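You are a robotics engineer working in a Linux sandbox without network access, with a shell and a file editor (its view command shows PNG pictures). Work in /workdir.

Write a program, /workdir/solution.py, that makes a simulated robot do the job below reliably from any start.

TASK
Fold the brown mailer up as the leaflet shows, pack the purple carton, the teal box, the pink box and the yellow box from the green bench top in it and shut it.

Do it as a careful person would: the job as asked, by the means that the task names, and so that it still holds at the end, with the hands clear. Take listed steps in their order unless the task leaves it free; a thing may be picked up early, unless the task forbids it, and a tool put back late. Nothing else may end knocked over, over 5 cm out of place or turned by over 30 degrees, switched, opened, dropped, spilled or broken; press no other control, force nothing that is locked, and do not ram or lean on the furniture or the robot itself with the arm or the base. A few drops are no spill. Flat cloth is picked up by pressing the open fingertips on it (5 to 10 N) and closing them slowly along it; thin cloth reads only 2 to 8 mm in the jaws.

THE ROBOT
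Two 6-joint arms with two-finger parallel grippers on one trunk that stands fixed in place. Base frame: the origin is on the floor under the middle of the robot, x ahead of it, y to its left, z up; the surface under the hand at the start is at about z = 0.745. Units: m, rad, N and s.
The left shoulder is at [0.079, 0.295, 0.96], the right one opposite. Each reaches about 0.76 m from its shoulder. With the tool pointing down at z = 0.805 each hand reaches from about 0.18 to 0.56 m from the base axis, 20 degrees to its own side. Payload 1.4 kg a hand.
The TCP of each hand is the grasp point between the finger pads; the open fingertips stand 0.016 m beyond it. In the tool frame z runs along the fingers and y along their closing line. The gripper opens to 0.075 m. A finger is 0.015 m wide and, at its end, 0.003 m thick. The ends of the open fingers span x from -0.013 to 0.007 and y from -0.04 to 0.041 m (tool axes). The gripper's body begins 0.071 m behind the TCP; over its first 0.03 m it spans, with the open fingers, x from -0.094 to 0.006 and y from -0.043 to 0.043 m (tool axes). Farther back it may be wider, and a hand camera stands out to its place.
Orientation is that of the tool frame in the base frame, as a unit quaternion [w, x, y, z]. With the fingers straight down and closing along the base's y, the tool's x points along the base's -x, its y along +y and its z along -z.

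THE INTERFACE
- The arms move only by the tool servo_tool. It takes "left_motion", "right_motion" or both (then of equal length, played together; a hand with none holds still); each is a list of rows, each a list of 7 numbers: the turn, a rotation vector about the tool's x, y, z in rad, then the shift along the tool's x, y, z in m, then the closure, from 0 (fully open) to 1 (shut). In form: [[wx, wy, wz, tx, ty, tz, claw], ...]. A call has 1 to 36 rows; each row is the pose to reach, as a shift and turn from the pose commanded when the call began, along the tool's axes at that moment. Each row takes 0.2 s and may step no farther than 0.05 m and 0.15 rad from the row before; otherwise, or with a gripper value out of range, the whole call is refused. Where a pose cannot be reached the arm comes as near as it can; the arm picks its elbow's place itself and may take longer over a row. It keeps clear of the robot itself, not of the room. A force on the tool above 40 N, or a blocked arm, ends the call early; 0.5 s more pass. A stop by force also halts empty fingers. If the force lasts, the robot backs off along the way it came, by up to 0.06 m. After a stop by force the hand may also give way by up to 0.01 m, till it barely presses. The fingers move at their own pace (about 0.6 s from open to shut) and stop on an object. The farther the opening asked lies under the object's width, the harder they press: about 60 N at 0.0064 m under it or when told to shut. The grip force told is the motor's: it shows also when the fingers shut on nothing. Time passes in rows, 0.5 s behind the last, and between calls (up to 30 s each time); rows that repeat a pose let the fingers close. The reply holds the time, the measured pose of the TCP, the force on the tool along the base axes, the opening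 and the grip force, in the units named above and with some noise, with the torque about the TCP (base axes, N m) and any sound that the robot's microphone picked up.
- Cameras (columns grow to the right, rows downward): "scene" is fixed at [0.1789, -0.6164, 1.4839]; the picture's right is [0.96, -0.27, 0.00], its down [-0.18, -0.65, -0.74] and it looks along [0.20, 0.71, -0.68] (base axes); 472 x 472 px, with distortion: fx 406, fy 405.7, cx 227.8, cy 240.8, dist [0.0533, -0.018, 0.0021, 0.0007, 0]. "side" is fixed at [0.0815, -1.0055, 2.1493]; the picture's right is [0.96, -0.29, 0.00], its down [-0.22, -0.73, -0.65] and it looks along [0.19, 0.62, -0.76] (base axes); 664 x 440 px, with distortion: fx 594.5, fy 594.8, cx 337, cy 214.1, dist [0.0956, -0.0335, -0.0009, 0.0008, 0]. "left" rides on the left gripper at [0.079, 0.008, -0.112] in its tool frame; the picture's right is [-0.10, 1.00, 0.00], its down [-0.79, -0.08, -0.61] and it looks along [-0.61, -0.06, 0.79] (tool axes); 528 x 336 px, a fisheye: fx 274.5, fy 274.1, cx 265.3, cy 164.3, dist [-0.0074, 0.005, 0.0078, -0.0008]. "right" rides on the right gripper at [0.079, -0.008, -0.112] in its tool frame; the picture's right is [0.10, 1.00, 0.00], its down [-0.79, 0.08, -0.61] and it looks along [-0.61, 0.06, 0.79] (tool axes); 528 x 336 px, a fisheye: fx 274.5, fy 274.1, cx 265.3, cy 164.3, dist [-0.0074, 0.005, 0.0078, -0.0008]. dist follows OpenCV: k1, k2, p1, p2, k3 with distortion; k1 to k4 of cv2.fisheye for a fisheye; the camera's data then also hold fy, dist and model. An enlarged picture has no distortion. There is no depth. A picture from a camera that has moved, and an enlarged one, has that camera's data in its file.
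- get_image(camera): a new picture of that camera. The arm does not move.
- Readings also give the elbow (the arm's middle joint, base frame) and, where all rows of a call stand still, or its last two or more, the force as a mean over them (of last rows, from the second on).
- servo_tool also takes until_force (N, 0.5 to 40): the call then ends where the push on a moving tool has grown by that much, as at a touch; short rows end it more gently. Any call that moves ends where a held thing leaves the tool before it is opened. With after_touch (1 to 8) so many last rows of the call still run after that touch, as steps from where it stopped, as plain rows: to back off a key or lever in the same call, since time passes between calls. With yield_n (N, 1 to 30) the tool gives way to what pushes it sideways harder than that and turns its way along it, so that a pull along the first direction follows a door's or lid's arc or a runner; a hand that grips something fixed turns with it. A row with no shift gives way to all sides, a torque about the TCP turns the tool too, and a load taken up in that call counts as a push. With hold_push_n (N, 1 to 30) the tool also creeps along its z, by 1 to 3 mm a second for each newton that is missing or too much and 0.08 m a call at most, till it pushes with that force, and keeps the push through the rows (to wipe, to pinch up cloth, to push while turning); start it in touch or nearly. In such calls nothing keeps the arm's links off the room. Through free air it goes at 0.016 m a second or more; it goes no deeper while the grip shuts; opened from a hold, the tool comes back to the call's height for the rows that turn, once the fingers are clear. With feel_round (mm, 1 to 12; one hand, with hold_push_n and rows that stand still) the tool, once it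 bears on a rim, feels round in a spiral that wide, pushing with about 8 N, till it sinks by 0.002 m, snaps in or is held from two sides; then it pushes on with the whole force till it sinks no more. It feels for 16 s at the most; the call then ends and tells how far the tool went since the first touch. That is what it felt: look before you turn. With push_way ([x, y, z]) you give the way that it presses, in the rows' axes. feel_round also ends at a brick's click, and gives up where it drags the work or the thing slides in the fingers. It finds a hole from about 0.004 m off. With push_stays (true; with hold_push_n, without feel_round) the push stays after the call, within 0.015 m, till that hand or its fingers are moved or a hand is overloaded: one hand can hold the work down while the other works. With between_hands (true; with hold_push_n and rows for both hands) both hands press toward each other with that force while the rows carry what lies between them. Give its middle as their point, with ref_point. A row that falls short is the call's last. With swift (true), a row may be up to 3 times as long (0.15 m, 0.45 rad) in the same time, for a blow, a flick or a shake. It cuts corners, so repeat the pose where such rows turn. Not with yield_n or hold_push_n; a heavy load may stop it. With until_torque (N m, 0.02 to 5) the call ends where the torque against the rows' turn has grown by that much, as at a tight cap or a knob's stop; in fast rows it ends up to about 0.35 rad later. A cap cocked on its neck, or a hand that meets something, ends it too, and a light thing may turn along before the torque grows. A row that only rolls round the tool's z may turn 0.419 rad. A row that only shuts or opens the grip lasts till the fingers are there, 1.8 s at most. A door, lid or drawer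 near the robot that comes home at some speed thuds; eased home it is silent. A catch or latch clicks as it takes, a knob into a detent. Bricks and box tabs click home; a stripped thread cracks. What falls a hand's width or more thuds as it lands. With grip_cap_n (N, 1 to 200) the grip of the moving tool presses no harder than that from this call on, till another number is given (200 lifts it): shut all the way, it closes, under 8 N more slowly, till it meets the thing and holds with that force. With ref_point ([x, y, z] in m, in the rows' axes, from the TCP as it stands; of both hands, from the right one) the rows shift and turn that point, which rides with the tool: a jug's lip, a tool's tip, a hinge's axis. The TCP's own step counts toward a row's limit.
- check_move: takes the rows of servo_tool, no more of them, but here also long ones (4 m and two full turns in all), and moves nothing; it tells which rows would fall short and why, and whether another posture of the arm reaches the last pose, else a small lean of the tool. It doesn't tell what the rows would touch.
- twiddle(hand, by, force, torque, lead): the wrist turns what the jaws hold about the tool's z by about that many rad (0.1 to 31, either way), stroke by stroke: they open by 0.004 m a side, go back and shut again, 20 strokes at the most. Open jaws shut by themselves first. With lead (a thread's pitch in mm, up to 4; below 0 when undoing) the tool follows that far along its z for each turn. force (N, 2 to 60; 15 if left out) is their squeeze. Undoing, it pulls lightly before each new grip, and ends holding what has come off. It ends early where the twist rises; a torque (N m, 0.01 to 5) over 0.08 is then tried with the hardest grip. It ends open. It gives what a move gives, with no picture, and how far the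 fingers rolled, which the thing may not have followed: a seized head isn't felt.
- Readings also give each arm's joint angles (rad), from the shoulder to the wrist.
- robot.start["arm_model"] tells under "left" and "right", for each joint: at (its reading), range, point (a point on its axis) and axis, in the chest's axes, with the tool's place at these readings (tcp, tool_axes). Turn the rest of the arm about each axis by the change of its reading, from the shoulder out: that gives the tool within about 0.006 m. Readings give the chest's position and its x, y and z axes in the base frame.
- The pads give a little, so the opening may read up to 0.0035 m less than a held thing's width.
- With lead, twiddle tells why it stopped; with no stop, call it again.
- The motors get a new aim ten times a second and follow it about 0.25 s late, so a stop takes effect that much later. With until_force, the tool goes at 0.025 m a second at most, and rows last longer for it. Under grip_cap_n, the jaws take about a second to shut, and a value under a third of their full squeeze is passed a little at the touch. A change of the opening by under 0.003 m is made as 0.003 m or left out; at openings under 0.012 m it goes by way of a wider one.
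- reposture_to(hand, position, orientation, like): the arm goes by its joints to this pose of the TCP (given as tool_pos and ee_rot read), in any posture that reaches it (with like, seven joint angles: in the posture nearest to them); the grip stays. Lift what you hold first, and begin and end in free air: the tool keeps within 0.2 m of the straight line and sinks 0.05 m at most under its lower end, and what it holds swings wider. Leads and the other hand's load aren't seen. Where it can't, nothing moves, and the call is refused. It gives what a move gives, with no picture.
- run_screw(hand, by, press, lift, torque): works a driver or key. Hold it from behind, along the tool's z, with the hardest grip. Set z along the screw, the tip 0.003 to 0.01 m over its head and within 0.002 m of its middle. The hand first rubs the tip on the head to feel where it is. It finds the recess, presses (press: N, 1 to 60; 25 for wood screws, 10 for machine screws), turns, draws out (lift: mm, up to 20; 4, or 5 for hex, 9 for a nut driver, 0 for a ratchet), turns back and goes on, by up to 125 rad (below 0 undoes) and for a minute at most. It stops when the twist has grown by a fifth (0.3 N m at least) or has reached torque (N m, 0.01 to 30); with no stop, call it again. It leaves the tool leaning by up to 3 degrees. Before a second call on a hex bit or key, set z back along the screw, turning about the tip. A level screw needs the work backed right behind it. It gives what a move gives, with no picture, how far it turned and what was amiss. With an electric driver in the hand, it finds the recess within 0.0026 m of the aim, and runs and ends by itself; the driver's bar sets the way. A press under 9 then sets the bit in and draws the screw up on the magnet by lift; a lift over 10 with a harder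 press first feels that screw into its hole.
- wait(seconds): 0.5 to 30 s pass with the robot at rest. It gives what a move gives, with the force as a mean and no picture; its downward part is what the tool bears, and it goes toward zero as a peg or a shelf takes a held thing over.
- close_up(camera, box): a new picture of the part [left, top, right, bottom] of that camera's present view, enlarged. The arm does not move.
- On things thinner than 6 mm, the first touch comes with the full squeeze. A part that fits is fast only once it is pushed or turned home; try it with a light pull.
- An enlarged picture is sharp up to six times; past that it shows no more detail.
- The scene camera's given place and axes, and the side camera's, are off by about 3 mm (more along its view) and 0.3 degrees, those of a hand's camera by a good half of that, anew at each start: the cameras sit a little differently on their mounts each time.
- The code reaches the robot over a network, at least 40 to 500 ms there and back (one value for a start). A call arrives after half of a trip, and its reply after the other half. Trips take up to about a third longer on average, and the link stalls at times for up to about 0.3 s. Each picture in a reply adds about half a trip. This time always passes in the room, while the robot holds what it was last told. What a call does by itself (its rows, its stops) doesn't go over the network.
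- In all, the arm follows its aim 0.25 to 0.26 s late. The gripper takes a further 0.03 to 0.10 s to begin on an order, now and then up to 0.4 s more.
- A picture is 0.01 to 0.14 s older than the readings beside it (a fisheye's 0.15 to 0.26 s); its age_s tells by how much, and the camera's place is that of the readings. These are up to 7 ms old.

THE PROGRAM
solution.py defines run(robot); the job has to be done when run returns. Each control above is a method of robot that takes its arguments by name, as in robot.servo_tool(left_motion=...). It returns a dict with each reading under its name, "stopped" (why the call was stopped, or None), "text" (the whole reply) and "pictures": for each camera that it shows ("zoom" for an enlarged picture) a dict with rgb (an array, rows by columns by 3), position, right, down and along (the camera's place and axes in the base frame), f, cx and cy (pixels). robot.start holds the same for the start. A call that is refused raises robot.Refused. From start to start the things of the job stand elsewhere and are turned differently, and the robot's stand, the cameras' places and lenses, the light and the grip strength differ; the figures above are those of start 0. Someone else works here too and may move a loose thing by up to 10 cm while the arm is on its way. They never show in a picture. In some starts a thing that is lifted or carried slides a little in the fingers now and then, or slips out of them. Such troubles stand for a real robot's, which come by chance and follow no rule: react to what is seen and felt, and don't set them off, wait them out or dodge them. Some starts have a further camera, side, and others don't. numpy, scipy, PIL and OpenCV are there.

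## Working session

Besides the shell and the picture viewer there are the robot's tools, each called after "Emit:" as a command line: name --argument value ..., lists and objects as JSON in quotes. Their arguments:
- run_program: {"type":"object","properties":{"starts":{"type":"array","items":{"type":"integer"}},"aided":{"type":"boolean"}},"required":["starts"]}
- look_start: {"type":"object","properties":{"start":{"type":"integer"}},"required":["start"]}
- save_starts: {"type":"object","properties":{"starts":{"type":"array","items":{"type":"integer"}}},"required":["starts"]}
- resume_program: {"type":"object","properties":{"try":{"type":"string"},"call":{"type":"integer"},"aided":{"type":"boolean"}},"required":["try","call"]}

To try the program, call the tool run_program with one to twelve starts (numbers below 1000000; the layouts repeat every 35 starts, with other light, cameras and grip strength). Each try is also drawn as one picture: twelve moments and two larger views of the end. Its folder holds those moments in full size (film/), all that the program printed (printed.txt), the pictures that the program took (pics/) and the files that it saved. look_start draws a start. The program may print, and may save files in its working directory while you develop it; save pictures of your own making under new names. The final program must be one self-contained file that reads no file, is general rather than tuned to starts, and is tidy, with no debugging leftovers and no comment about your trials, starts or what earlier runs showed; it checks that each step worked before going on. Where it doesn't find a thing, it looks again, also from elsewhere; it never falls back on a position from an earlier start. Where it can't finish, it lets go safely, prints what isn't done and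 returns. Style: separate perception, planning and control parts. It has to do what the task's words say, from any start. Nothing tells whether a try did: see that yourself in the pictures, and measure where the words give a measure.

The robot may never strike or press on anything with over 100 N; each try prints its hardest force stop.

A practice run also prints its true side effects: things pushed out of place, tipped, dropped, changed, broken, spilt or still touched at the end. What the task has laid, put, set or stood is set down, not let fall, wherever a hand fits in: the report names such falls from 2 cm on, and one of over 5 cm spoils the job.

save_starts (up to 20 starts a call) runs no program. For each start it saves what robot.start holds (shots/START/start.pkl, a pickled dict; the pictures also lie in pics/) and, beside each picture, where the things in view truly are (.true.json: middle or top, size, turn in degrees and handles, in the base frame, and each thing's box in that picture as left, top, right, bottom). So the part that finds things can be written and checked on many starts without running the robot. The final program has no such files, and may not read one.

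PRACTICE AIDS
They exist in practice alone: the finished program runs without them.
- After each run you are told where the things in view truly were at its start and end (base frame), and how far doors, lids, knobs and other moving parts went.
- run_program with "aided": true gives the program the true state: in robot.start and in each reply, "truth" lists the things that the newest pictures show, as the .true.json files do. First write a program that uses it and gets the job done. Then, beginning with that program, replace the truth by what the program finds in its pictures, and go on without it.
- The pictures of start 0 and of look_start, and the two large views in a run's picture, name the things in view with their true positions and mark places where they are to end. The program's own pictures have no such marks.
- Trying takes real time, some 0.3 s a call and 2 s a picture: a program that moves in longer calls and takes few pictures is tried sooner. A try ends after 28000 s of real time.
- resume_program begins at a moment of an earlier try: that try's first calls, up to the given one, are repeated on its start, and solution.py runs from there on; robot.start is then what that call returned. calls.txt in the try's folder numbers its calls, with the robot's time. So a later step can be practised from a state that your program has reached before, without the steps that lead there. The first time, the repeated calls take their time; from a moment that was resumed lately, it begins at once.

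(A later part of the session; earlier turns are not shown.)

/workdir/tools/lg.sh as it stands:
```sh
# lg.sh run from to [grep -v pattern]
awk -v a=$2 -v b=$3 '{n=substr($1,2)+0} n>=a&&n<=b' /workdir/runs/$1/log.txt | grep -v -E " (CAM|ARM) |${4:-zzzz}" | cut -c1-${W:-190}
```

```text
truly, at the end (base frame, m): brown mailer middle [0.412, 0.004, 0.746], turned -87.0 degrees; purple carton middle [0.455, 0.008, 0.762], turned -177.0 degrees; brown mailer inside top [0.416, 0.004, 0.748], turned -87.0 degrees; teal box middle [0.394, 0.006, 0.756], turned 91.0 degrees; pink box middle [0.395, 0.051, 0.756], turned 90.0 degrees; yellow box middle [0.4, -0.04, 0.756], turned -91.0 degrees; brown mailer right wall top middle [0.416, -0.091, 0.815], turned to 79.9 degrees (shut 90.0, open 0.0); brown mailer left wall top middle [0.408, 0.099, 0.815], turned to 86.5 degrees (shut 90.0, open 0.0); brown mailer right front ear middle [0.383, -0.092, 0.78], turned to 89.5 degrees (shut 90.0, open 0.0); brown mailer left front ear middle [0.375, 0.098, 0.78], turned to 89.5 degrees (shut 90.0, open 0.0); brown mailer right outer wall middle [0.417, -0.094, 0.781], turned to 89.7 degrees (shut 90.0, open 0.0); brown mailer right lid wing middle [0.417, -0.077, 0.787], turned to 103.0 degrees (shut 90.0, open 0.0); brown mailer right inner wall middle [0.416, -0.087, 0.782], turned to 99.4 degrees (shut 90.0, open 0.0); brown mailer left outer wall middle [0.407, 0.103, 0.781], turned to 89.6 degrees (shut 90.0, open 0.0); brown mailer left inner wall middle [0.408, 0.095, 0.781], turned to 92.9 degrees (shut 90.0, open 0.0); brown mailer left lid wing middle [0.409, 0.085, 0.788], turned to 103.1 degrees (shut 90.0, open 0.0)
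truly, parts that move: brown mailer right front ear turns from 90 (shut) to 0 (open) degrees: -0 at the start, -5.7 to 161.8 on the way, 89.5 at the end; brown mailer right outer wall turns from 90 (shut) to 0 (open) degrees: -0 at the start, -0 to 91.5 on the way, 89.7 at the end; brown mailer right wall top turns from 90 (shut) to 0 (open) degrees: 0 at the start, 0 to 82.7 on the way, 79.9 at the end; brown mailer right inner wall turns from 90 (shut) to 0 (open) degrees: 0 at the start, 0 to 105.9 on the way, 99.4 at the end; brown mailer front wall turns from 90 (shut) to 0 (open) degrees: 0 at the start, 0 to 137.7 on the way, 89.2 at the end; brown mailer left inner wall turns from 90 (shut) to 0 (open) degrees: 0 at the start, 0 to 110.8 on the way, 92.9 at the end; brown mailer left wall top turns from 90 (shut) to 0 (open) degrees: 0 at the start, -0.1 to 99.1 on the way, 86.5 at the end; brown mailer left outer wall turns from 90 (shut) to 0 (open) degrees: -0 at the start, -0 to 90.4 on the way, 89.6 at the end

start 18: the program ran to its end; ended at 1176 s after 591 calls; force stops 0; side effects: none; picture: runs/081_start18/film.png
truly, at the start (base frame, m): brown mailer middle [0.358, -0.069, 0.746], turned -100.0 degrees; purple carton middle [0.299, -0.351, 0.759], turned 63.0 degrees; brown mailer inside top [0.362, -0.07, 0.748], turned -100.0 degrees; teal box middle [0.422, -0.329, 0.753], turned 67.0 degrees; pink box middle [0.657, 0.113, 0.753], turned -76.0 degrees; yellow box middle [0.346, 0.302, 0.753], turned 87.0 degrees; brown mailer right wall top middle [0.328, -0.237, 0.746], turned to 0.0 degrees (shut 90.0, open 0.0); brown mailer right inner wall middle [0.322, -0.273, 0.746], turned to 0.0 degrees (shut 90.0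, open 0.0); brown mailer right outer wall middle [0.335, -0.2, 0.746], turned to -0.0 degrees (shut 90.0, open 0.0); brown mailer right front ear middle [0.247, -0.173, 0.746], turned to -0.0 degrees (shut 90.0, open 0.0); brown mailer left front ear middle [0.289, 0.066, 0.746], turned to -0.0 degrees (shut 90.0, open 0.0); brown mailer right back ear middle [0.427, -0.205, 0.746], turned to 0.0 degrees (shut 90.0, open 0.0); brown mailer front wall middle [0.267, -0.053, 0.746], turned to 0.0 degrees (shut 90.0, open 0.0); brown mailer left outer wall middle [0.382, 0.061, 0.746], turned to -0.0 degrees (shut 90.0, open 0.0); brown mailer left wall top middle [0.388, 0.098, 0.746], turned to 0.0 degrees (shut 90.0, open 0.0); brown mailer left inner wall middle [0.395, 0.134, 0.746], turned to 0.0 degrees (shut 90.0, open 0.0)
truly, at the end (base frame, m): brown mailer middle [0.419, -0.006, 0.746], turned -88.0 degrees; purple carton middle [0.461, 0.004, 0.762], turned 2.0 degrees; brown mailer inside top [0.423, -0.005, 0.748], turned -88.0 degrees; teal box middle [0.399, 0.0, 0.756], turned 88.0 degrees; pink box middle [0.402, 0.043, 0.756], turned -92.0 degrees; yellow box middle [0.409, -0.047, 0.756], turned 88.0 degrees; brown mailer right wall top middle [0.422, -0.101, 0.815], turned to 76.5 degrees (shut 90.0, open 0.0); brown mailer left wall top middle [0.416, 0.09, 0.815], turned to 84.6 degrees (shut 90.0, open 0.0); brown mailer right front ear middle [0.389, -0.102, 0.78], turned to 89.5 degrees (shut 90.0, open 0.0); brown mailer left front ear middle [0.383, 0.088, 0.78], turned to 89.5 degrees (shut 90.0, open 0.0); brown mailer right outer wall middle [0.422, -0.104, 0.781], turned to 89.7 degrees (shut 90.0, open 0.0); brown mailer right lid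 wing middle [0.423, -0.087, 0.787], turned to 103.1 degrees (shut 90.0, open 0.0); brown mailer right inner wall middle [0.422, -0.097, 0.783], turned to 102.7 degrees (shut 90.0, open 0.0); brown mailer left outer wall middle [0.416, 0.093, 0.781], turned to 89.6 degrees (shut 90.0, open 0.0); brown mailer left inner wall middle [0.416, 0.086, 0.782], turned to 94.7 degrees (shut 90.0, open 0.0); brown mailer left lid wing middle [0.417, 0.076, 0.788], turned to 103.2 degrees (shut 90.0, open 0.0)
truly, parts that move: brown mailer right wall top turns from 90 (shut) to 0 (open) degrees: 0 at the start, 0 to 80.5 on the way, 76.5 at the end; brown mailer right inner wall turns from 90 (shut) to 0 (open) degrees: 0 at the start, 0 to 111.8 on the way, 102.7 at the end; brown mailer right outer wall turns from 90 (shut) to 0 (open) degrees: -0 at the start, -0 to 91.9 on the way, 89.7 at the end; brown mailer right front ear turns from 90 (shut) to 0 (open) degrees: -0 at the start, -4.5 to 161.2 on the way, 89.5 at the end; brown mailer left front ear turns from 90 (shut) to 0 (open) degrees: -0 at the start, -4.5 to 157.6 on the way, 89.5 at the end; brown mailer right back ear turns from 90 (shut) to 0 (open) degrees: 0 at the start, -1.1 to 154.3 on the way, 89.6 at the end; brown mailer front wall turns from 90 (shut) to 0 (open) degrees: 0 at the start, 0 to 136.9 on the way, 89.2 at the end; brown mailer left outer wall turns from 90 (shut) to 0 (open) degrees: -0 at the start, -0 to 90.4 on the way, 89.6 at the end

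start 22: the program ran to its end; ended at 1005 s after 543 calls; force stops 0; side effects: none; picture: runs/081_start22/film.png
truly, at the start (base frame, m): brown mailer middle [0.437, -0.048, 0.746], turned -65.0 degrees; purple carton middle [0.385, -0.328, 0.759], turned -116.0 degrees; brown mailer inside top [0.44, -0.047, 0.748], turned -65.0 degrees; teal box middle [0.534, -0.378, 0.753], turned 170.0 degrees; pink box middle [0.537, 0.318, 0.753], turned -122.0 degrees; yellow box middle [0.455, 0.258, 0.753], turned -90.0 degrees; brown mailer right front ear middle [0.405, -0.197, 0.746], turned to -0.0 degrees (shut 90.0, open 0.0); brown mailer front wall middle [0.353, -0.088, 0.746], turned to 0.0 degrees (shut 90.0, open 0.0); brown mailer left front ear middle [0.302, 0.023, 0.746], turned to -0.0 degrees (shut 90.0, open 0.0); brown mailer right outer wall middle [0.493, -0.168, 0.746], turned to -0.0 degrees (shut 90.0, open 0.0); brown mailer left wall top middle [0.365, 0.106, 0.746], turned to 0.0 degrees (shut 90.0, open 0.0); brown mailer left inner wall middle [0.349, 0.139, 0.746], turned to 0.0 degrees (shut 90.0, open 0.0); brown mailer right wall top middle [0.509, -0.202, 0.746], turned to 0.0 degrees (shut 90.0, open 0.0); brown mailer left outer wall middle [0.38, 0.072, 0.746], turned to -0.0 degrees (shut 90.0, open 0.0); brown mailer right inner wall middle [0.524, -0.235, 0.746], turned to 0.0 degrees (shut 90.0, open 0.0); brown mailer right back ear middle [0.571, -0.119, 0.746], turned to 0.0 degrees (shut 90.0, open 0.0)
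truly, at the end (base frame, m): brown mailer middle [0.408, -0.007, 0.746], turned -90.0 degrees; purple carton middle [0.451, -0.004, 0.762], turned 180.0 degrees; brown mailer inside top [0.412, -0.007, 0.748], turned -90.0 degrees; teal box middle [0.393, -0.007, 0.756], turned -92.0 degrees; pink box middle [0.393, 0.036, 0.756], turned -92.0 degrees; yellow box middle [0.399, -0.049, 0.756], turned -94.0 degrees; brown mailer right wall top middle [0.408, -0.103, 0.815], turned to 74.9 degrees (shut 90.0, open 0.0); brown mailer left wall top middle [0.408, 0.088, 0.815], turned to 81.4 degrees (shut 90.0, open 0.0); brown mailer right front ear middle [0.375, -0.103, 0.779], turned to 89.6 degrees (shut 90.0, open 0.0); brown mailer right outer wall middle [0.408, -0.106, 0.781], turned to 89.8 degrees (shut 90.0, open 0.0); brown mailer right lid wing middle [0.409, -0.089, 0.787], turned to 103.1 degrees (shut 90.0, open 0.0); brown mailer right inner wall middle [0.408, -0.099, 0.783], turned to 104.3 degrees (shut 90.0, open 0.0); brown mailer left front ear middle [0.375, 0.088, 0.779], turned to 89.5 degrees (shut 90.0, open 0.0); brown mailer left outer wall middle [0.408, 0.091, 0.781], turned to 89.7 degrees (shut 90.0, open 0.0); brown mailer right back ear middle [0.44, -0.103, 0.779], turned to 89.6 degrees (shut 90.0, open 0.0); brown mailer left inner wall middle [0.408, 0.084, 0.782], turned to 98.0 degrees (shut 90.0, open 0.0)
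truly, parts that move: brown mailer right front ear turns from 90 (shut) to 0 (open) degrees: -0 at the start, -3.9 to 163.9 on the way, 89.6 at the end; brown mailer front wall turns from 90 (shut) to 0 (open) degrees: 0 at the start, 0 to 136.6 on the way, 89.3 at the end; brown mailer left front ear turns from 90 (shut) to 0 (open) degrees: -0 at the start, -3.9 to 162.7 on the way, 89.5 at the end; brown mailer right outer wall turns from 90 (shut) to 0 (open) degrees: -0 at the start, -0 to 91.8 on the way, 89.8 at the end; brown mailer left wall top turns from 90 (shut) to 0 (open) degrees: 0 at the start, -0.1 to 99 on the way, 81.4 at the end; brown mailer left inner wall turns from 90 (shut) to 0 (open) degrees: 0 at the start, 0 to 106.5 on the way, 98 at the end; brown mailer right wall top turns from 90 (shut) to 0 (open) degrees: 0 at the start, 0 to 80.2 on the way, 74.9 at the end; brown mailer left outer wall turns from 90 (shut) to 0 (open) degrees: -0 at the start, -0 to 90.4 on the way, 89.7 at the end

start 23: the program ran to its end; ended at 966 s after 542 calls; force stops 0; side effects: none; picture: runs/081_start23/film.png
truly, at the start (base frame, m): brown mailer middle [0.318, 0.058, 0.746], turned -88.0 degrees; purple carton middle [0.292, -0.268, 0.759], turned 150.0 degrees; brown mailer inside top [0.322, 0.058, 0.748], turned -88.0 degrees; teal box middle [0.536, -0.151, 0.753], turned -123.0 degrees; pink box middle [0.264, 0.42, 0.753], turned 70.0 degrees; yellow box middle [0.518, 0.377, 0.753], turned 175.0 degrees; brown mailer left wall top middle [0.312, 0.228, 0.746], turned to 0.0 degrees (shut 90.0, open 0.0); brown mailer left inner wall middle [0.31, 0.264, 0.746], turned to 0.0 degrees (shut 90.0, open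 0.0); brown mailer right front ear middle [0.232, -0.067, 0.746], turned to -0.0 degrees (shut 90.0, open 0.0); brown mailer left outer wall middle [0.313, 0.19, 0.746], turned to -0.0 degrees (shut 90.0, open 0.0); brown mailer right outer wall middle [0.324, -0.075, 0.746], turned to -0.0 degrees (shut 90.0, open 0.0); brown mailer right wall top middle [0.325, -0.112, 0.746], turned to 0.0 degrees (shut 90.0, open 0.0); brown mailer front wall middle [0.226, 0.054, 0.746], turned to 0.0 degrees (shut 90.0, open 0.0); brown mailer left back ear middle [0.405, 0.183, 0.746], turned to 0.0 degrees (shut 90.0, open 0.0); brown mailer left front ear middle [0.222, 0.175, 0.746], turned to -0.0 degrees (shut 90.0, open 0.0); brown mailer right inner wall middle [0.327, -0.149, 0.746], turned to 0.0 degrees (shut 90.0, open 0.0)
truly, at the end (base frame, m): brown mailer middle [0.413, 0.003, 0.746], turned -91.0 degrees; purple carton middle [0.454, 0.002, 0.762], turned -3.0 degrees; brown mailer inside top [0.417, 0.002, 0.748], turned -91.0 degrees; teal box middle [0.392, 0.002, 0.756], turned -90.0 degrees; pink box middle [0.398, 0.045, 0.756], turned 90.0 degrees; yellow box middle [0.398, -0.041, 0.756], turned -96.0 degrees; brown mailer right wall top middle [0.412, -0.093, 0.815], turned to 78.2 degrees (shut 90.0, open 0.0); brown mailer left wall top middle [0.415, 0.098, 0.815], turned to 83.6 degrees (shut 90.0, open 0.0); brown mailer right front ear middle [0.379, -0.092, 0.779], turned to 89.5 degrees (shut 90.0, open 0.0); brown mailer right outer wall middle [0.412, -0.096, 0.781], turned to 89.7 degrees (shut 90.0, open 0.0); brown mailer right lid wing middle [0.413, -0.079, 0.787], turned to 103.1 degrees (shut 90.0, open 0.0); brown mailer right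 inner wall middle [0.412, -0.089, 0.782], turned to 101.0 degrees (shut 90.0, open 0.0); brown mailer left front ear middle [0.382, 0.098, 0.779], turned to 89.5 degrees (shut 90.0, open 0.0); brown mailer left outer wall middle [0.415, 0.101, 0.781], turned to 89.6 degrees (shut 90.0, open 0.0); brown mailer left inner wall middle [0.415, 0.094, 0.782], turned to 95.7 degrees (shut 90.0, open 0.0); brown mailer left lid wing middle [0.416, 0.084, 0.788], turned to 103.2 degrees (shut 90.0, open 0.0)
truly, parts that move: brown mailer left wall top turns from 90 (shut) to 0 (open) degrees: 0 at the start, 0 to 98 on the way, 83.6 at the end; brown mailer left inner wall turns from 90 (shut) to 0 (open) degrees: 0 at the start, 0 to 101.4 on the way, 95.7 at the end; brown mailer right front ear turns from 90 (shut) to 0 (open) degrees: -0 at the start, -6.2 to 161.5 on the way, 89.5 at the end; brown mailer left outer wall turns from 90 (shut) to 0 (open) degrees: -0 at the start, -0 to 90.4 on the way, 89.6 at the end; brown mailer right outer wall turns from 90 (shut) to 0 (open) degrees: -0 at the start, -0 to 91.3 on the way, 89.7 at the end; brown mailer right wall top turns from 90 (shut) to 0 (open) degrees: 0 at the start, 0 to 80.2 on the way, 78.2 at the end; brown mailer front wall turns from 90 (shut) to 0 (open) degrees: 0 at the start, 0 to 138 on the way, 89.3 at the end; brown mailer left back ear turns from 90 (shut) to 0 (open) degrees: 0 at the start, -3.2 to 149.1 on the way, 89.5 at the end

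start 26: the program ran to its end; ended at 1033 s after 570 calls; force stops 0; side effects: none; picture: runs/081_start26/film.png
truly, at the start (base frame, m): brown mailer middle [0.321, 0.026, 0.746], turned -58.0 degrees; purple carton middle [0.321, -0.258, 0.759], turned -90.0 degrees; brown mailer inside top [0.324, 0.028, 0.748], turned -58.0 degrees; teal box middle [0.219, -0.186, 0.753], turned -47.0 degrees; pink box middle [0.43, 0.397, 0.753], turned -53.0 degrees; yellow box middle [0.326, 0.257, 0.753], turned -95.0 degrees; brown mailer front wall middle [0.242, -0.023, 0.746], turned to 0.0 degrees (shut 90.0, open 0.0); brown mailer right front ear middle [0.307, -0.125, 0.746], turned to -0.0 degrees (shut 90.0, open 0.0); brown mailer right outer wall middle [0.391, -0.086, 0.746], turned to -0.0 degrees (shut 90.0, open 0.0); brown mailer left back ear middle [0.335, 0.178, 0.746], turned to 0.0 degrees (shut 90.0, open 0.0); brown mailer left outer wall middle [0.251, 0.139, 0.746], turned to -0.0 degrees (shut 90.0, open 0.0); brown mailer right wall top middle [0.411, -0.118, 0.746], turned to 0.0 degrees (shut 90.0, open 0.0); brown mailer left wall top middle [0.231, 0.17, 0.746], turned to 0.0 degrees (shut 90.0, open 0.0); brown mailer left front ear middle [0.179, 0.081, 0.746], turned to -0.0 degrees (shut 90.0, open 0.0); brown mailer left inner wall middle [0.212, 0.202, 0.746], turned to 0.0 degrees (shut 90.0, open 0.0); brown mailer right inner wall middle [0.43, -0.149, 0.746], turned to 0.0 degrees (shut 90.0, open 0.0)
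truly, at the end (base frame, m): brown mailer middle [0.401, -0.001, 0.746], turned -91.0 degrees; purple carton middle [0.444, 0.001, 0.762], turned 179.0 degrees; brown mailer inside top [0.405, -0.001, 0.748], turned -91.0 degrees; teal box middle [0.382, 0.002, 0.756], turned -93.0 degrees; pink box middle [0.386, 0.044, 0.756], turned -92.0 degrees; yellow box middle [0.385, -0.041, 0.756], turned 85.0 degrees; brown mailer right wall top middle [0.4, -0.096, 0.815], turned to 78.4 degrees (shut 90.0, open 0.0); brown mailer left wall top middle [0.402, 0.094, 0.815], turned to 82.0 degrees (shut 90.0, open 0.0); brown mailer right front ear middle [0.367, -0.096, 0.78], turned to 89.5 degrees (shut 90.0, open 0.0); brown mailer left front ear middle [0.369, 0.095, 0.78], turned to 89.5 degrees (shut 90.0, open 0.0); brown mailer right outer wall middle [0.399, -0.099, 0.781], turned to 89.7 degrees (shut 90.0, open 0.0); brown mailer right lid wing middle [0.401, -0.082, 0.787], turned to 103.1 degrees (shut 90.0, open 0.0); brown mailer right inner wall middle [0.4, -0.092, 0.782], turned to 100.9 degrees (shut 90.0, open 0.0); brown mailer left outer wall middle [0.402, 0.098, 0.781], turned to 89.6 degrees (shut 90.0, open 0.0); brown mailer left inner wall middle [0.402, 0.09, 0.782], turned to 97.3 degrees (shut 90.0, open 0.0); brown mailer left lid wing middle [0.403, 0.08, 0.788], turned to 103.2 degrees (shut 90.0, open 0.0)
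truly, parts that move: brown mailer front wall turns from 90 (shut) to 0 (open) degrees: 0 at the start, 0 to 137 on the way, 89.2 at the end; brown mailer right front ear turns from 90 (shut) to 0 (open) degrees: -0 at the start, -4.6 to 159.8 on the way, 89.5 at the end; brown mailer right outer wall turns from 90 (shut) to 0 (open) degrees: -0 at the start, -0 to 91.6 on the way, 89.7 at the end; brown mailer left back ear turns from 90 (shut) to 0 (open) degrees: 0 at the start, -3.2 to 148.3 on the way, 89.5 at the end; brown mailer left outer wall turns from 90 (shut) to 0 (open) degrees: -0 at the start, -0 to 90.4 on the way, 89.6 at the end; brown mailer right wall top turns from 90 (shut) to 0 (open) degrees: 0 at the start, 0 to 81.6 on the way, 78.4 at the end; brown mailer left wall top turns from 90 (shut) to 0 (open) degrees: 0 at the start, 0 to 99.1 on the way, 82 at the end; brown mailer left front ear turns from 90 (shut) to 0 (open) degrees: -0 at the start, -4.6 to 161 on the way, 89.5 at the end
Trying again: the pink box is not in the jaws.

start 27: the program ran to its end; ended at 1039 s after 547 calls; force stops 0; side effects: none; picture: runs/081_start27/film.png
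truly, at the start (base frame, m): brown mailer middle [0.297, 0.01, 0.746], turned -70.0 degrees; purple carton middle [0.51, -0.165, 0.759], turned 92.0 degrees; brown mailer inside top [0.301, 0.012, 0.748], turned -70.0 degrees; teal box middle [0.217, -0.268, 0.753], turned 176.0 degrees; pink box middle [0.465, 0.276, 0.753], turned -124.0 degrees; yellow box middle [0.206, 0.331, 0.753], turned -4.0 degrees; brown mailer left back ear middle [0.341, 0.156, 0.746], turned to 0.0 degrees (shut 90.0, open 0.0); brown mailer left outer wall middle [0.251, 0.134, 0.746], turned to -0.0 degrees (shut 90.0, open 0.0); brown mailer left wall top middle [0.238, 0.169, 0.746], turned to 0.0 degrees (shut 90.0, open 0.0); brown mailer front wall middle [0.21, -0.022, 0.746], turned to 0.0 degrees (shut 90.0, open 0.0); brown mailer right front ear middle [0.253, -0.136, 0.746], turned to -0.0 degrees (shut 90.0, open 0.0); brown mailer left inner wall middle [0.225, 0.204, 0.746], turned to 0.0 degrees (shut 90.0, open 0.0); brown mailer right outer wall middle [0.343, -0.114, 0.746], turned to -0.0 degrees (shut 90.0, open 0.0); brown mailer right wall top middle [0.356, -0.149, 0.746], turned to 0.0 degrees (shut 90.0, open 0.0); brown mailer left lid wing middle [0.431, 0.18, 0.746], turned to 0.0 degrees (shut 90.0, open 0.0); brown mailer back wall middle [0.384, 0.043, 0.746], turned to -0.0 degrees (shut 90.0, open 0.0)
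truly, at the end (base frame, m): brown mailer middle [0.406, -0.001, 0.746], turned -90.0 degrees; purple carton middle [0.449, 0.002, 0.762], turned 0.0 degrees; brown mailer inside top [0.41, -0.001, 0.748], turned -90.0 degrees; teal box middle [0.387, -0.001, 0.756], turned -89.0 degrees; pink box middle [0.391, 0.042, 0.756], turned -89.0 degrees; yellow box middle [0.391, -0.043, 0.756], turned -91.0 degrees; brown mailer right wall top middle [0.407, -0.096, 0.815], turned to 77.4 degrees (shut 90.0, open 0.0); brown mailer left wall top middle [0.406, 0.094, 0.815], turned to 82.8 degrees (shut 90.0, open 0.0); brown mailer right front ear middle [0.374, -0.097, 0.779], turned to 89.6 degrees (shut 90.0, open 0.0); brown mailer right outer wall middle [0.407, -0.1, 0.781], turned to 89.7 degrees (shut 90.0, open 0.0); brown mailer left front ear middle [0.373, 0.094, 0.779], turned to 89.5 degrees (shut 90.0, open 0.0); brown mailer right inner wall middle [0.407, -0.093, 0.783], turned to 101.9 degrees (shut 90.0, open 0.0); brown mailer right lid wing middle [0.408, -0.083, 0.787], turned to 103.1 degrees (shut 90.0, open 0.0); brown mailer left outer wall middle [0.406, 0.097, 0.781], turned to 89.6 degrees (shut 90.0, open 0.0); brown mailer left inner wall middle [0.406, 0.09, 0.782], turned to 96.6 degrees (shut 90.0, open 0.0); brown mailer left lid wing middle [0.407, 0.08, 0.788], turned to 103.2 degrees (shut 90.0, open 0.0)
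truly, parts that move: brown mailer left back ear turns from 90 (shut) to 0 (open) degrees: 0 at the start, -3.2 to 147.1 on the way, 89.5 at the end; brown mailer left outer wall turns from 90 (shut) to 0 (open) degrees: -0 at the start, -0 to 90.3 on the way, 89.6 at the end; brown mailer left wall top turns from 90 (shut) to 0 (open) degrees: 0 at the start, 0 to 99.2 on the way, 82.8 at the end; brown mailer front wall turns from 90 (shut) to 0 (open) degrees: 0 at the start, 0 to 137.7 on the way, 89.3 at the end; brown mailer right front ear turns from 90 (shut) to 0 (open) degrees: -0 at the start, -5.7 to 162.4 on the way, 89.6 at the end; brown mailer left inner wall turns from 90 (shut) to 0 (open) degrees: 0 at the start, 0 to 104.5 on the way, 96.6 at the end; brown mailer right outer wall turns from 90 (shut) to 0 (open) degrees: -0 at the start, -0 to 92 on the way, 89.7 at the end; brown mailer right wall top turns from 90 (shut) to 0 (open) degrees: 0 at the start, 0 to 80.6 on the way, 77.4 at the end
Trying again: the yellow box is not in the jaws.

start 32: the program ran to its end; ended at 1086 s after 600 calls; force stops 1, the hardest at 40 N; side effects: none; picture: runs/081_start32/film.png
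truly, at the start (base frame, m): brown mailer middle [0.3, 0.05, 0.746], turned -126.0 degrees; purple carton middle [0.238, -0.206, 0.759], turned 122.0 degrees; brown mailer inside top [0.303, 0.048, 0.748], turned -126.0 degrees; teal box middle [0.34, -0.226, 0.753], turned -69.0 degrees; pink box middle [0.296, 0.37, 0.753], turned 162.0 degrees; yellow box middle [0.395, 0.344, 0.753], turned -144.0 degrees; brown mailer right outer wall middle [0.222, -0.057, 0.746], turned to -0.0 degrees (shut 90.0, open 0.0); brown mailer right back ear middle [0.303, -0.102, 0.746], turned to 0.0 degrees (shut 90.0, open 0.0); brown mailer right wall top middle [0.2, -0.087, 0.746], turned to 0.0 degrees (shut 90.0, open 0.0); brown mailer back wall middle [0.375, -0.004, 0.746], turned to -0.0 degrees (shut 90.0, open 0.0); brown mailer right inner wall middle [0.179, -0.117, 0.746], turned to 0.0 degrees (shut 90.0, open 0.0); brown mailer right front ear middle [0.154, 0.006, 0.746], turned to -0.0 degrees (shut 90.0, open 0.0); brown mailer right lid wing middle [0.384, -0.149, 0.746], turned to 0.0 degrees (shut 90.0, open 0.0); brown mailer front wall middle [0.225, 0.105, 0.746], turned to 0.0 degrees (shut 90.0, open 0.0); brown mailer lid middle [0.449, -0.058, 0.746], turned to -0.0 degrees (shut 90.0, open 0.0); brown mailer left front ear middle [0.297, 0.202, 0.746], turned to -0.0 degrees (shut 90.0, open 0.0)
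truly, at the end (base frame, m): brown mailer middle [0.408, 0.003, 0.746], turned -89.0 degrees; purple carton middle [0.449, 0.014, 0.762], turned 3.0 degrees; brown mailer inside top [0.412, 0.003, 0.748], turned -89.0 degrees; teal box middle [0.393, 0.004, 0.756], turned -88.0 degrees; pink box middle [0.394, 0.047, 0.756], turned 94.0 degrees; yellow box middle [0.395, -0.039, 0.756], turned -93.0 degrees; brown mailer right wall top middle [0.409, -0.092, 0.815], turned to 78.7 degrees (shut 90.0, open 0.0); brown mailer left wall top middle [0.406, 0.098, 0.815], turned to 82.1 degrees (shut 90.0, open 0.0); brown mailer right outer wall middle [0.409, -0.095, 0.781], turned to 89.7 degrees (shut 90.0, open 0.0); brown mailer right lid wing middle [0.41, -0.078, 0.788], turned to 103.2 degrees (shut 90.0, open 0.0); brown mailer right inner wall middle [0.409, -0.088, 0.782], turned to 100.6 degrees (shut 90.0, open 0.0); brown mailer left front ear middle [0.373, 0.098, 0.779], turned to 89.5 degrees (shut 90.0, open 0.0); brown mailer left outer wall middle [0.406, 0.102, 0.781], turned to 89.6 degrees (shut 90.0, open 0.0); brown mailer left inner wall middle [0.406, 0.095, 0.782], turned to 97.2 degrees (shut 90.0, open 0.0); brown mailer left lid wing middle [0.408, 0.084, 0.788], turned to 103.2 degrees (shut 90.0, open 0.0); brown mailer lid middle [0.408, 0.003, 0.812], turned to 91.4 degrees (shut 90.0, open 0.0)
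truly, parts that move: brown mailer right outer wall turns from 90 (shut) to 0 (open) degrees: -0 at the start, -0 to 91.8 on the way, 89.7 at the end; brown mailer right back ear turns from 90 (shut) to 0 (open) degrees: 0 at the start, -1.2 to 150.6 on the way, 89.5 at the end; brown mailer right wall top turns from 90 (shut) to 0 (open) degrees: 0 at the start, 0 to 80.3 on the way, 78.7 at the end; brown mailer back wall turns from 90 (shut) to 0 (open) degrees: -0 at the start, -0.9 to 137.5 on the way, 90.9 at the end; brown mailer right inner wall turns from 90 (shut) to 0 (open) degrees: 0 at the start, 0 to 110.6 on the way, 100.6 at the end; brown mailer right front ear turns from 90 (shut) to 0 (open) degrees: -0 at the start, -4.4 to 162.2 on the way, 89.5 at the end; brown mailer right lid wing turns from 90 (shut) to 0 (open) degrees: 0 at the start, 0 to 172 on the way, 103.2 at the end; brown mailer front wall turns from 90 (shut) to 0 (open) degrees: 0 at the start, 0 to 136.9 on the way, 89.3 at the end
Trying again: an arm fell short.
Trying again: an arm fell short.
```

```bash
cd /workdir; for s in 2 5 10 12 15 16 18 22 23 26 27 32; do echo "--- $s"; grep -E '!!|== END' runs/081_start$s/log.txt | cut -c1-330; done
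```

```text
--- 2
#561 1002s !! stopped in row 7 (right hand): the held thing left the tool; the commanded pose is now the measured one
#574 1021s == END  {'Rtop': 77, 'Rinner': 102, 'Router': 90, 'Rfe': 90, 'Rbe': 90, 'f': 89, 'b': 91, 'Rwing': 103, 'Lfe': 90, 'lid': 91, 'Louter': 90, 'Ltop': 84, 'Linner': 96, 'Lbe': 90, 'Lwing': 103, 'tuck': 88}
--- 5
#256 510s LOOK fold_ears d(0.4 -1.0 -0.3) f=81/89 b=65/66 Lfe=103/90 Lbe=94/89 mis 0.005 0.6s !! OFF
#568 1106s !! PRINT Stopped in fold the lid's flaps and shut it: the lid is not shut
--- 10
#133 215s !! stopped in row 2 (left hand): the force on the tool passed its limit at 40 N (the readings are from after the stop); the commanded pose is now the measured one
#549 1018s !! stopped in row 8 (right hand): the held thing left the tool; the commanded pose is now the measured one
#562 1039s == END  {'f': 89, 'Rfe': 90, 'Linner': 93, 'Ltop': 87, 'Router': 90, 'Louter': 90, 'Rtop': 76, 'Lfe': 90, 'Lbe': 90, 'Rinner': 103, 'Rbe': 90, 'Lwing': 103, 'Rwing': 103, 'b': 91, 'lid': 91, 'tuck': 88}
--- 12
#73 83s BOX teal True (657 -288 120) d(3.3 1.5 14.0) !! OFF
#99 147s !! PRINT Trying again: the purple carton is not in the jaws.
#552 1021s !! stopped in row 8 (right hand): the held thing left the tool; the commanded pose is now the measured one
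#565 1041s == END  {'Rfe': 90, 'Router': 90, 'f': 89, 'Rtop': 76, 'Rinner': 103, 'Lfe': 90, 'Rbe': 90, 'Louter': 90, 'Ltop': 85, 'Linner': 94, 'Lbe': 90, 'Rwing': 103, 'Lwing': 103, 'b': 91, 'lid': 91, 'tuck': 88}
--- 15
#75 84s BOX teal True (630 -225 46) d(-2.4 -4.5 -11.1) !! OFF
#314 596s !! stopped in row 1 (left hand): the force on the tool passed its limit at 40 N (the readings are from after the stop); the commanded pose is now the measured one
#376 698s !! stopped in row 4 (left hand): the force on the tool passed its limit at 40 N (the readings are from after the stop); the commanded pose is now the measured one
#378 700s !! failed pack_box stopped in row 4 (left hand): the force on the tool passed its limit at 40 N (the readings are from after the stop); the commanded pose is now the measured one
#378 700s !! PRINT Trying again: stopped in row 4 (left hand): the force on the tool passed its limit at 40 N (the readings are from after the stop); the commanded pose is now the measured one.
#464 846s !! PRINT Trying again: the yellow box is not in the jaws.
#562 1004s == END  {'f': 89, 'Rfe': 90, 'Lfe': 90, 'Router': 90, 'Rtop': 79, 'Louter': 90, 'Rinner': 101, 'b': 91, 'Ltop': 84, 'Rbe': 90, 'Linner': 96, 'Lbe': 90, 'Lwing': 103, 'lid': 91, 'tuck': 88, 'Rwing': 103}
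--- 16
#517 1055s == END  {'Rfe': 90, 'Router': 90, 'Rtop': 80, 'Rinner': 99, 'f': 89, 'Linner': 93, 'Ltop': 86, 'Louter': 90, 'Rbe': 90, 'Lbe': 90, 'Lfe': 90, 'b': 91, 'Lwing': 103, 'Rwing': 103, 'lid': 91, 'tuck': 88}
--- 18
#591 1175s == END  {'Rtop': 76, 'Rinner': 103, 'Router': 90, 'Rfe': 90, 'Lfe': 90, 'Rbe': 90, 'f': 89, 'Louter': 90, 'Ltop': 85, 'Linner': 95, 'Lbe': 90, 'Rwing': 103, 'b': 91, 'Lwing': 103, 'lid': 91, 'tuck': 88}
--- 22
#249 470s LOOK fold_ears d(-1.1 0.0 -0.6) f=80/89 b=66/64 Lfe=102/92 Lbe=93/88 mis 0.004 0.7s !! OFF
#543 1004s == END  {'Rfe': 90, 'f': 89, 'Lfe': 90, 'Router': 90, 'Ltop': 81, 'Linner': 98, 'Rtop': 75, 'Louter': 90, 'Rinner': 104, 'Rbe': 90, 'Lbe': 90, 'Lwing': 103, 'b': 91, 'lid': 91, 'tuck': 88, 'Rwing': 103}
--- 23
#542 965s == END  {'Ltop': 84, 'Linner': 96, 'Rfe': 90, 'Louter': 90, 'Router': 90, 'Rtop': 78, 'f': 89, 'Lbe': 90, 'Lfe': 90, 'Rinner': 101, 'Rbe': 90, 'Lwing': 103, 'Rwing': 103, 'b': 91, 'lid': 91, 'tuck': 88}
--- 26
#432 800s !! PRINT Trying again: the pink box is not in the jaws.
#570 1032s == END  {'f': 89, 'Rfe': 90, 'Router': 90, 'Lbe': 90, 'Louter': 90, 'Rtop': 78, 'Ltop': 82, 'Lfe': 90, 'Linner': 97, 'Rinner': 101, 'Lwing': 103, 'b': 91, 'lid': 91, 'tuck': 88, 'Rbe': 90, 'Rwing': 103}
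--- 27
#441 849s !! PRINT Trying again: the yellow box is not in the jaws.
#547 1037s == END  {'Lbe': 90, 'Louter': 90, 'Ltop': 83, 'f': 89, 'Rfe': 90, 'Linner': 97, 'Router': 90, 'Rtop': 77, 'Lwing': 103, 'b': 91, 'Rinner': 102, 'Lfe': 90, 'Rbe': 90, 'lid': 91, 'Rwing': 103, 'tuck': 88}
--- 32
#192 309s !! right hand out of reach, approached as far as the arm can: row 21 (row 21: the arm would meet the robot's body; short by 0.008 m and 0.0 rad)
#194 311s !! failed push_front_wall an arm fell short
#194 311s !! PRINT Trying again: an arm fell short.
#380 713s !! stopped in row 4 (right hand): the force on the tool passed its limit at 40 N (the readings are from after the stop); the commanded pose is now the measured one
#578 1053s !! left hand out of reach, approached as far as the arm can: row 1 (row 1: the arm can't take that pose from this posture; short by 0.0 m and 0.052 rad)
#580 1055s !! failed guide_tuck an arm fell short
#580 1055s !! PRINT Trying again: an arm fell short.
#600 1085s == END  {'Router': 90, 'Rbe': 90, 'Rtop': 79, 'b': 91, 'Rinner': 101, 'Rfe': 90, 'Rwing': 103, 'f': 89, 'lid': 91, 'Lfe': 90, 'Louter': 90, 'Ltop': 82, 'Linner': 97, 'Lbe': 90, 'tuck': 88, 'Lwing': 103}
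```

```bash
cd /workdir; grep -n '== ' runs/081_start5/log.txt | cut -c1-200; W=200 sh tools/lg.sh 081_start5 490 571
```

```text
1:#0 0s == STEP find the mailer and the boxes | M(291 12 1 -113 0) pu(362 -329 14 -136 0) te(573 -225 8 80 0) pi(333 366 8 -30 0) ye(245 299 8 -71 0)
61:#73 91s == STEP clear the boxes out of the way | 
114:#132 232s == STEP raise the front wall | 
164:#207 370s == STEP raise the back wall | 
179:#227 435s == STEP fold the ears in | 
220:#285 584s == STEP roll the side walls in | 
284:#367 739s == STEP pack the boxes | 
370:#480 952s == STEP fold the lid's flaps and shut it | 
#490 967s grasp l(-95 -14 45)e(1 -1 -0) | 
#491 969s shut l(-95 -14 45)e(1 -0 -0)w8.9 | M(383 -41 2 -91 0)
#492 971s bring l(-135 14 47)e(-1 -2 -2)w8.9 | M(412 3 2 -90 0)
#493 972s bring l(-94 -14 45)e(0 1 1)F(0 0 -8)w8.9 | 
#497 973s LOOK hold_wall d(2.1 -1.5 -0.6)  mis 0.015 0.1s 
#498 978s pinch_wings r(358 -106 185)e(-1 -2 -3) | 
#499 982s pinch_wings r(127 88 122)e(-5 -9 -5) | 
#500 985s pinch_wings r(55 54 122)e(2 2 -1)F(-1 2 -0) | Rwing=148 lid=-3 M(409 3 2 -92 1)
#501 987s pinch_wings r(65 58 122)e(-9 -3 -1)w6.0 | Rwing=172 lid=1
#502 991s release l(-322 -103 185)e(-1 -0 -2) | M(414 -5 2 -93 0)
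#503 992s fold_wings r(65 58 122)e(-1 -1 0)F(0 0 -5)w6.0 | 
#504 996s fold_wings l(-202 -88 230)e(2 1 3) | 
#508 997s LOOK fold_wings d(1.3 -0.6 -0.9) lid=1/0 mis 0.024 0.2s 
#509 1001s pinch_wings l(-323 -124 185)e(-0 -2 -3) | 
#510 1005s pinch_wings l(-127 88 122)e(4 -7 -5) | 
#511 1009s pinch_wings l(-55 54 122)e(-4 4 -2)F(1 2 -0) | Lwing=152 M(411 -9 2 -92 0)
#512 1010s pinch_wings l(-65 58 122)e(7 -3 -1)w5.8 | Lwing=172 M(411 -6 1 -93 0)
#513 1011s fold_wings l(-65 58 122)e(8 -4 -1)F(0 0 -3)w5.8 r(55 58 122)e(0 -2 -1)w6.0 | 
#514 1014s fold_wings r(102 47 122)e(-1 -0 -1) | Rwing=104 M(417 0 1 -91 0)
#515 1015s fold_wings r(167 47 148)e(1 6 0) | 
#516 1018s fold_wings r(166 -84 230)e(-10 2 5)r(1 3 2) | 
#517 1022s fold_wings l(-65 23 108)e(-2 -1 1)F(0 0 -2)w5.8 | lid=40
#521 1024s LOOK put_tuck_in d(1.1 -1.5 -0.1) lid=44/40 tuck=-10/-1 mis 0.027 0.3s 
#522 1028s fold_tuck r(30 -2 207)e(-7 -2 -2) | 
#523 1029s fold_tuck r(30 -11 199)e(0 0 -3) | 
#524 1031s push_over l(-59 23 108)e(1 -2 -2)F(-0 0 -2)w5.8 r(30 -28 169)e(-3 3 7)F(0 -0 -3) | lid=43 tuck=24
#525 1033s push_over l(-59 23 108)e(1 -1 -1)F(0 -2 -2)w5.8 r(30 -26 142)e(-3 1 -5)F(0 2 -5) | tuck=75
#526 1035s push_over l(-59 23 108)e(-0 0 -1)F(0 -2 -2)w5.8 r(30 -17 123)e(-3 0 1)F(-0 4 -2) | tuck=98 M(420 1 1 -90 0)
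#527 1037s fold_tuck l(-59 23 108)e(0 -1 -3)F(0 0 -2)w6.5 r(30 -13 118)e(-4 2 0)F(0 0 -5)w44.4 | tuck=115
#528 1040s guide_tuck l(-58 8 87)e(-0 -0 0) r(30 -28 89)e(-2 0 4)F(-0 1 -6)w42.0 | lid=63 Lwing=166
#529 1042s guide_tuck r(30 -29 81)e(-2 1 11)F(0 2 -6) | 
#530 1043s guide_tuck r(30 -30 73)e(-4 4 17)F(0 2 -6) | M(424 1 2 -89 0)
#531 1046s guide_tuck l(-100 -5 97)e(-2 -6 -10) | lid=69 tuck=111 Lwing=128 M(426 21 1 -82 0) pu(-1 43 17 0 0) te(-7 -15 11 -6 0) pi(-53 -10 11 -5 0) ye(38 -18 11 -5 0)
#532 1051s guide_tuck l(-323 -114 185)e(-0 2 -2) | Lwing=103
#533 1055s guide_tuck r(30 -49 91)e(-4 5 -1)F(0 0 -3) | lid=74 tuck=101 M(420 13 1 -85 0)
#534 1057s press_lid r(30 -53 71)e(-4 5 9)F(0 0 -14) | lid=82 tuck=97
#535 1059s press_lid r(30 -53 191)e(-5 2 -3) | M(417 12 1 -86 0)
#536 1063s shut_lid l(-203 -98 230)e(2 0 4) r(167 -97 230)e(-1 2 4) | 
#541 1064s LOOK shut_lid d(1.7 -1.2 0.1) lid=84/81 tuck=90/97 mis 0.004 0.3s 
#542 1069s shut_lid r(30 -53 126)e(-1 -5 1) | 
#543 1072s press_lid r(30 -53 71)e(-1 -6 9)F(0 0 -14)R(1 3 22) | Lwing=106
#544 1074s press_lid r(30 -53 191)e(-3 8 1) | pi(-50 -9 11 -5 0)
#545 1077s shut_lid r(169 -110 230)e(-2 2 4) | 
#550 1078s LOOK shut_lid d(1.0 -0.4 -0.3) lid=84/83 tuck=90/96 mis 0.004 0.3s 
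#551 1083s shut_lid r(30 -53 126)e(-1 -3 1) | 
#552 1086s press_lid r(30 -53 71)e(-1 -4 9)F(0 0 -14) | lid=84 Lwing=108
#553 1089s press_lid r(30 -53 191)e(4 4 2) | Lwing=103
#554 1091s shut_lid r(170 -110 230)e(-1 1 5) | 
#559 1092s LOOK shut_lid d(1.4 -0.4 0.2) lid=84/83 tuck=90/95 mis 0.004 0.3s 
#560 1097s shut_lid r(30 -53 126)e(0 -5 1) | 
#561 1100s press_lid r(30 -53 71)e(-2 -4 -1)F(0 0 -14) | lid=91 tuck=88
#562 1103s press_lid r(30 -53 191)e(-5 5 -0) | 
#563 1105s shut_lid r(169 -111 230)e(-2 2 4) | 
#568 1106s LOOK shut_lid d(1.9 -1.1 -0.4) lid=86/92 tuck=90/88 mis 0.004 0.3s 
#568 1106s !! PRINT Stopped in fold the lid's flaps and shut it: the lid is not shut
#569 1110s let_go l(-201 -80 230)e(6 3 10)r(3 -1 -1) r(168 -109 230)e(-2 2 4) | 
#570 1112s let_go l(-321 -86 185)e(-1 -3 -2) | 
#571 1115s let_go r(357 -139 185)e(-1 -2 -3) | 
```

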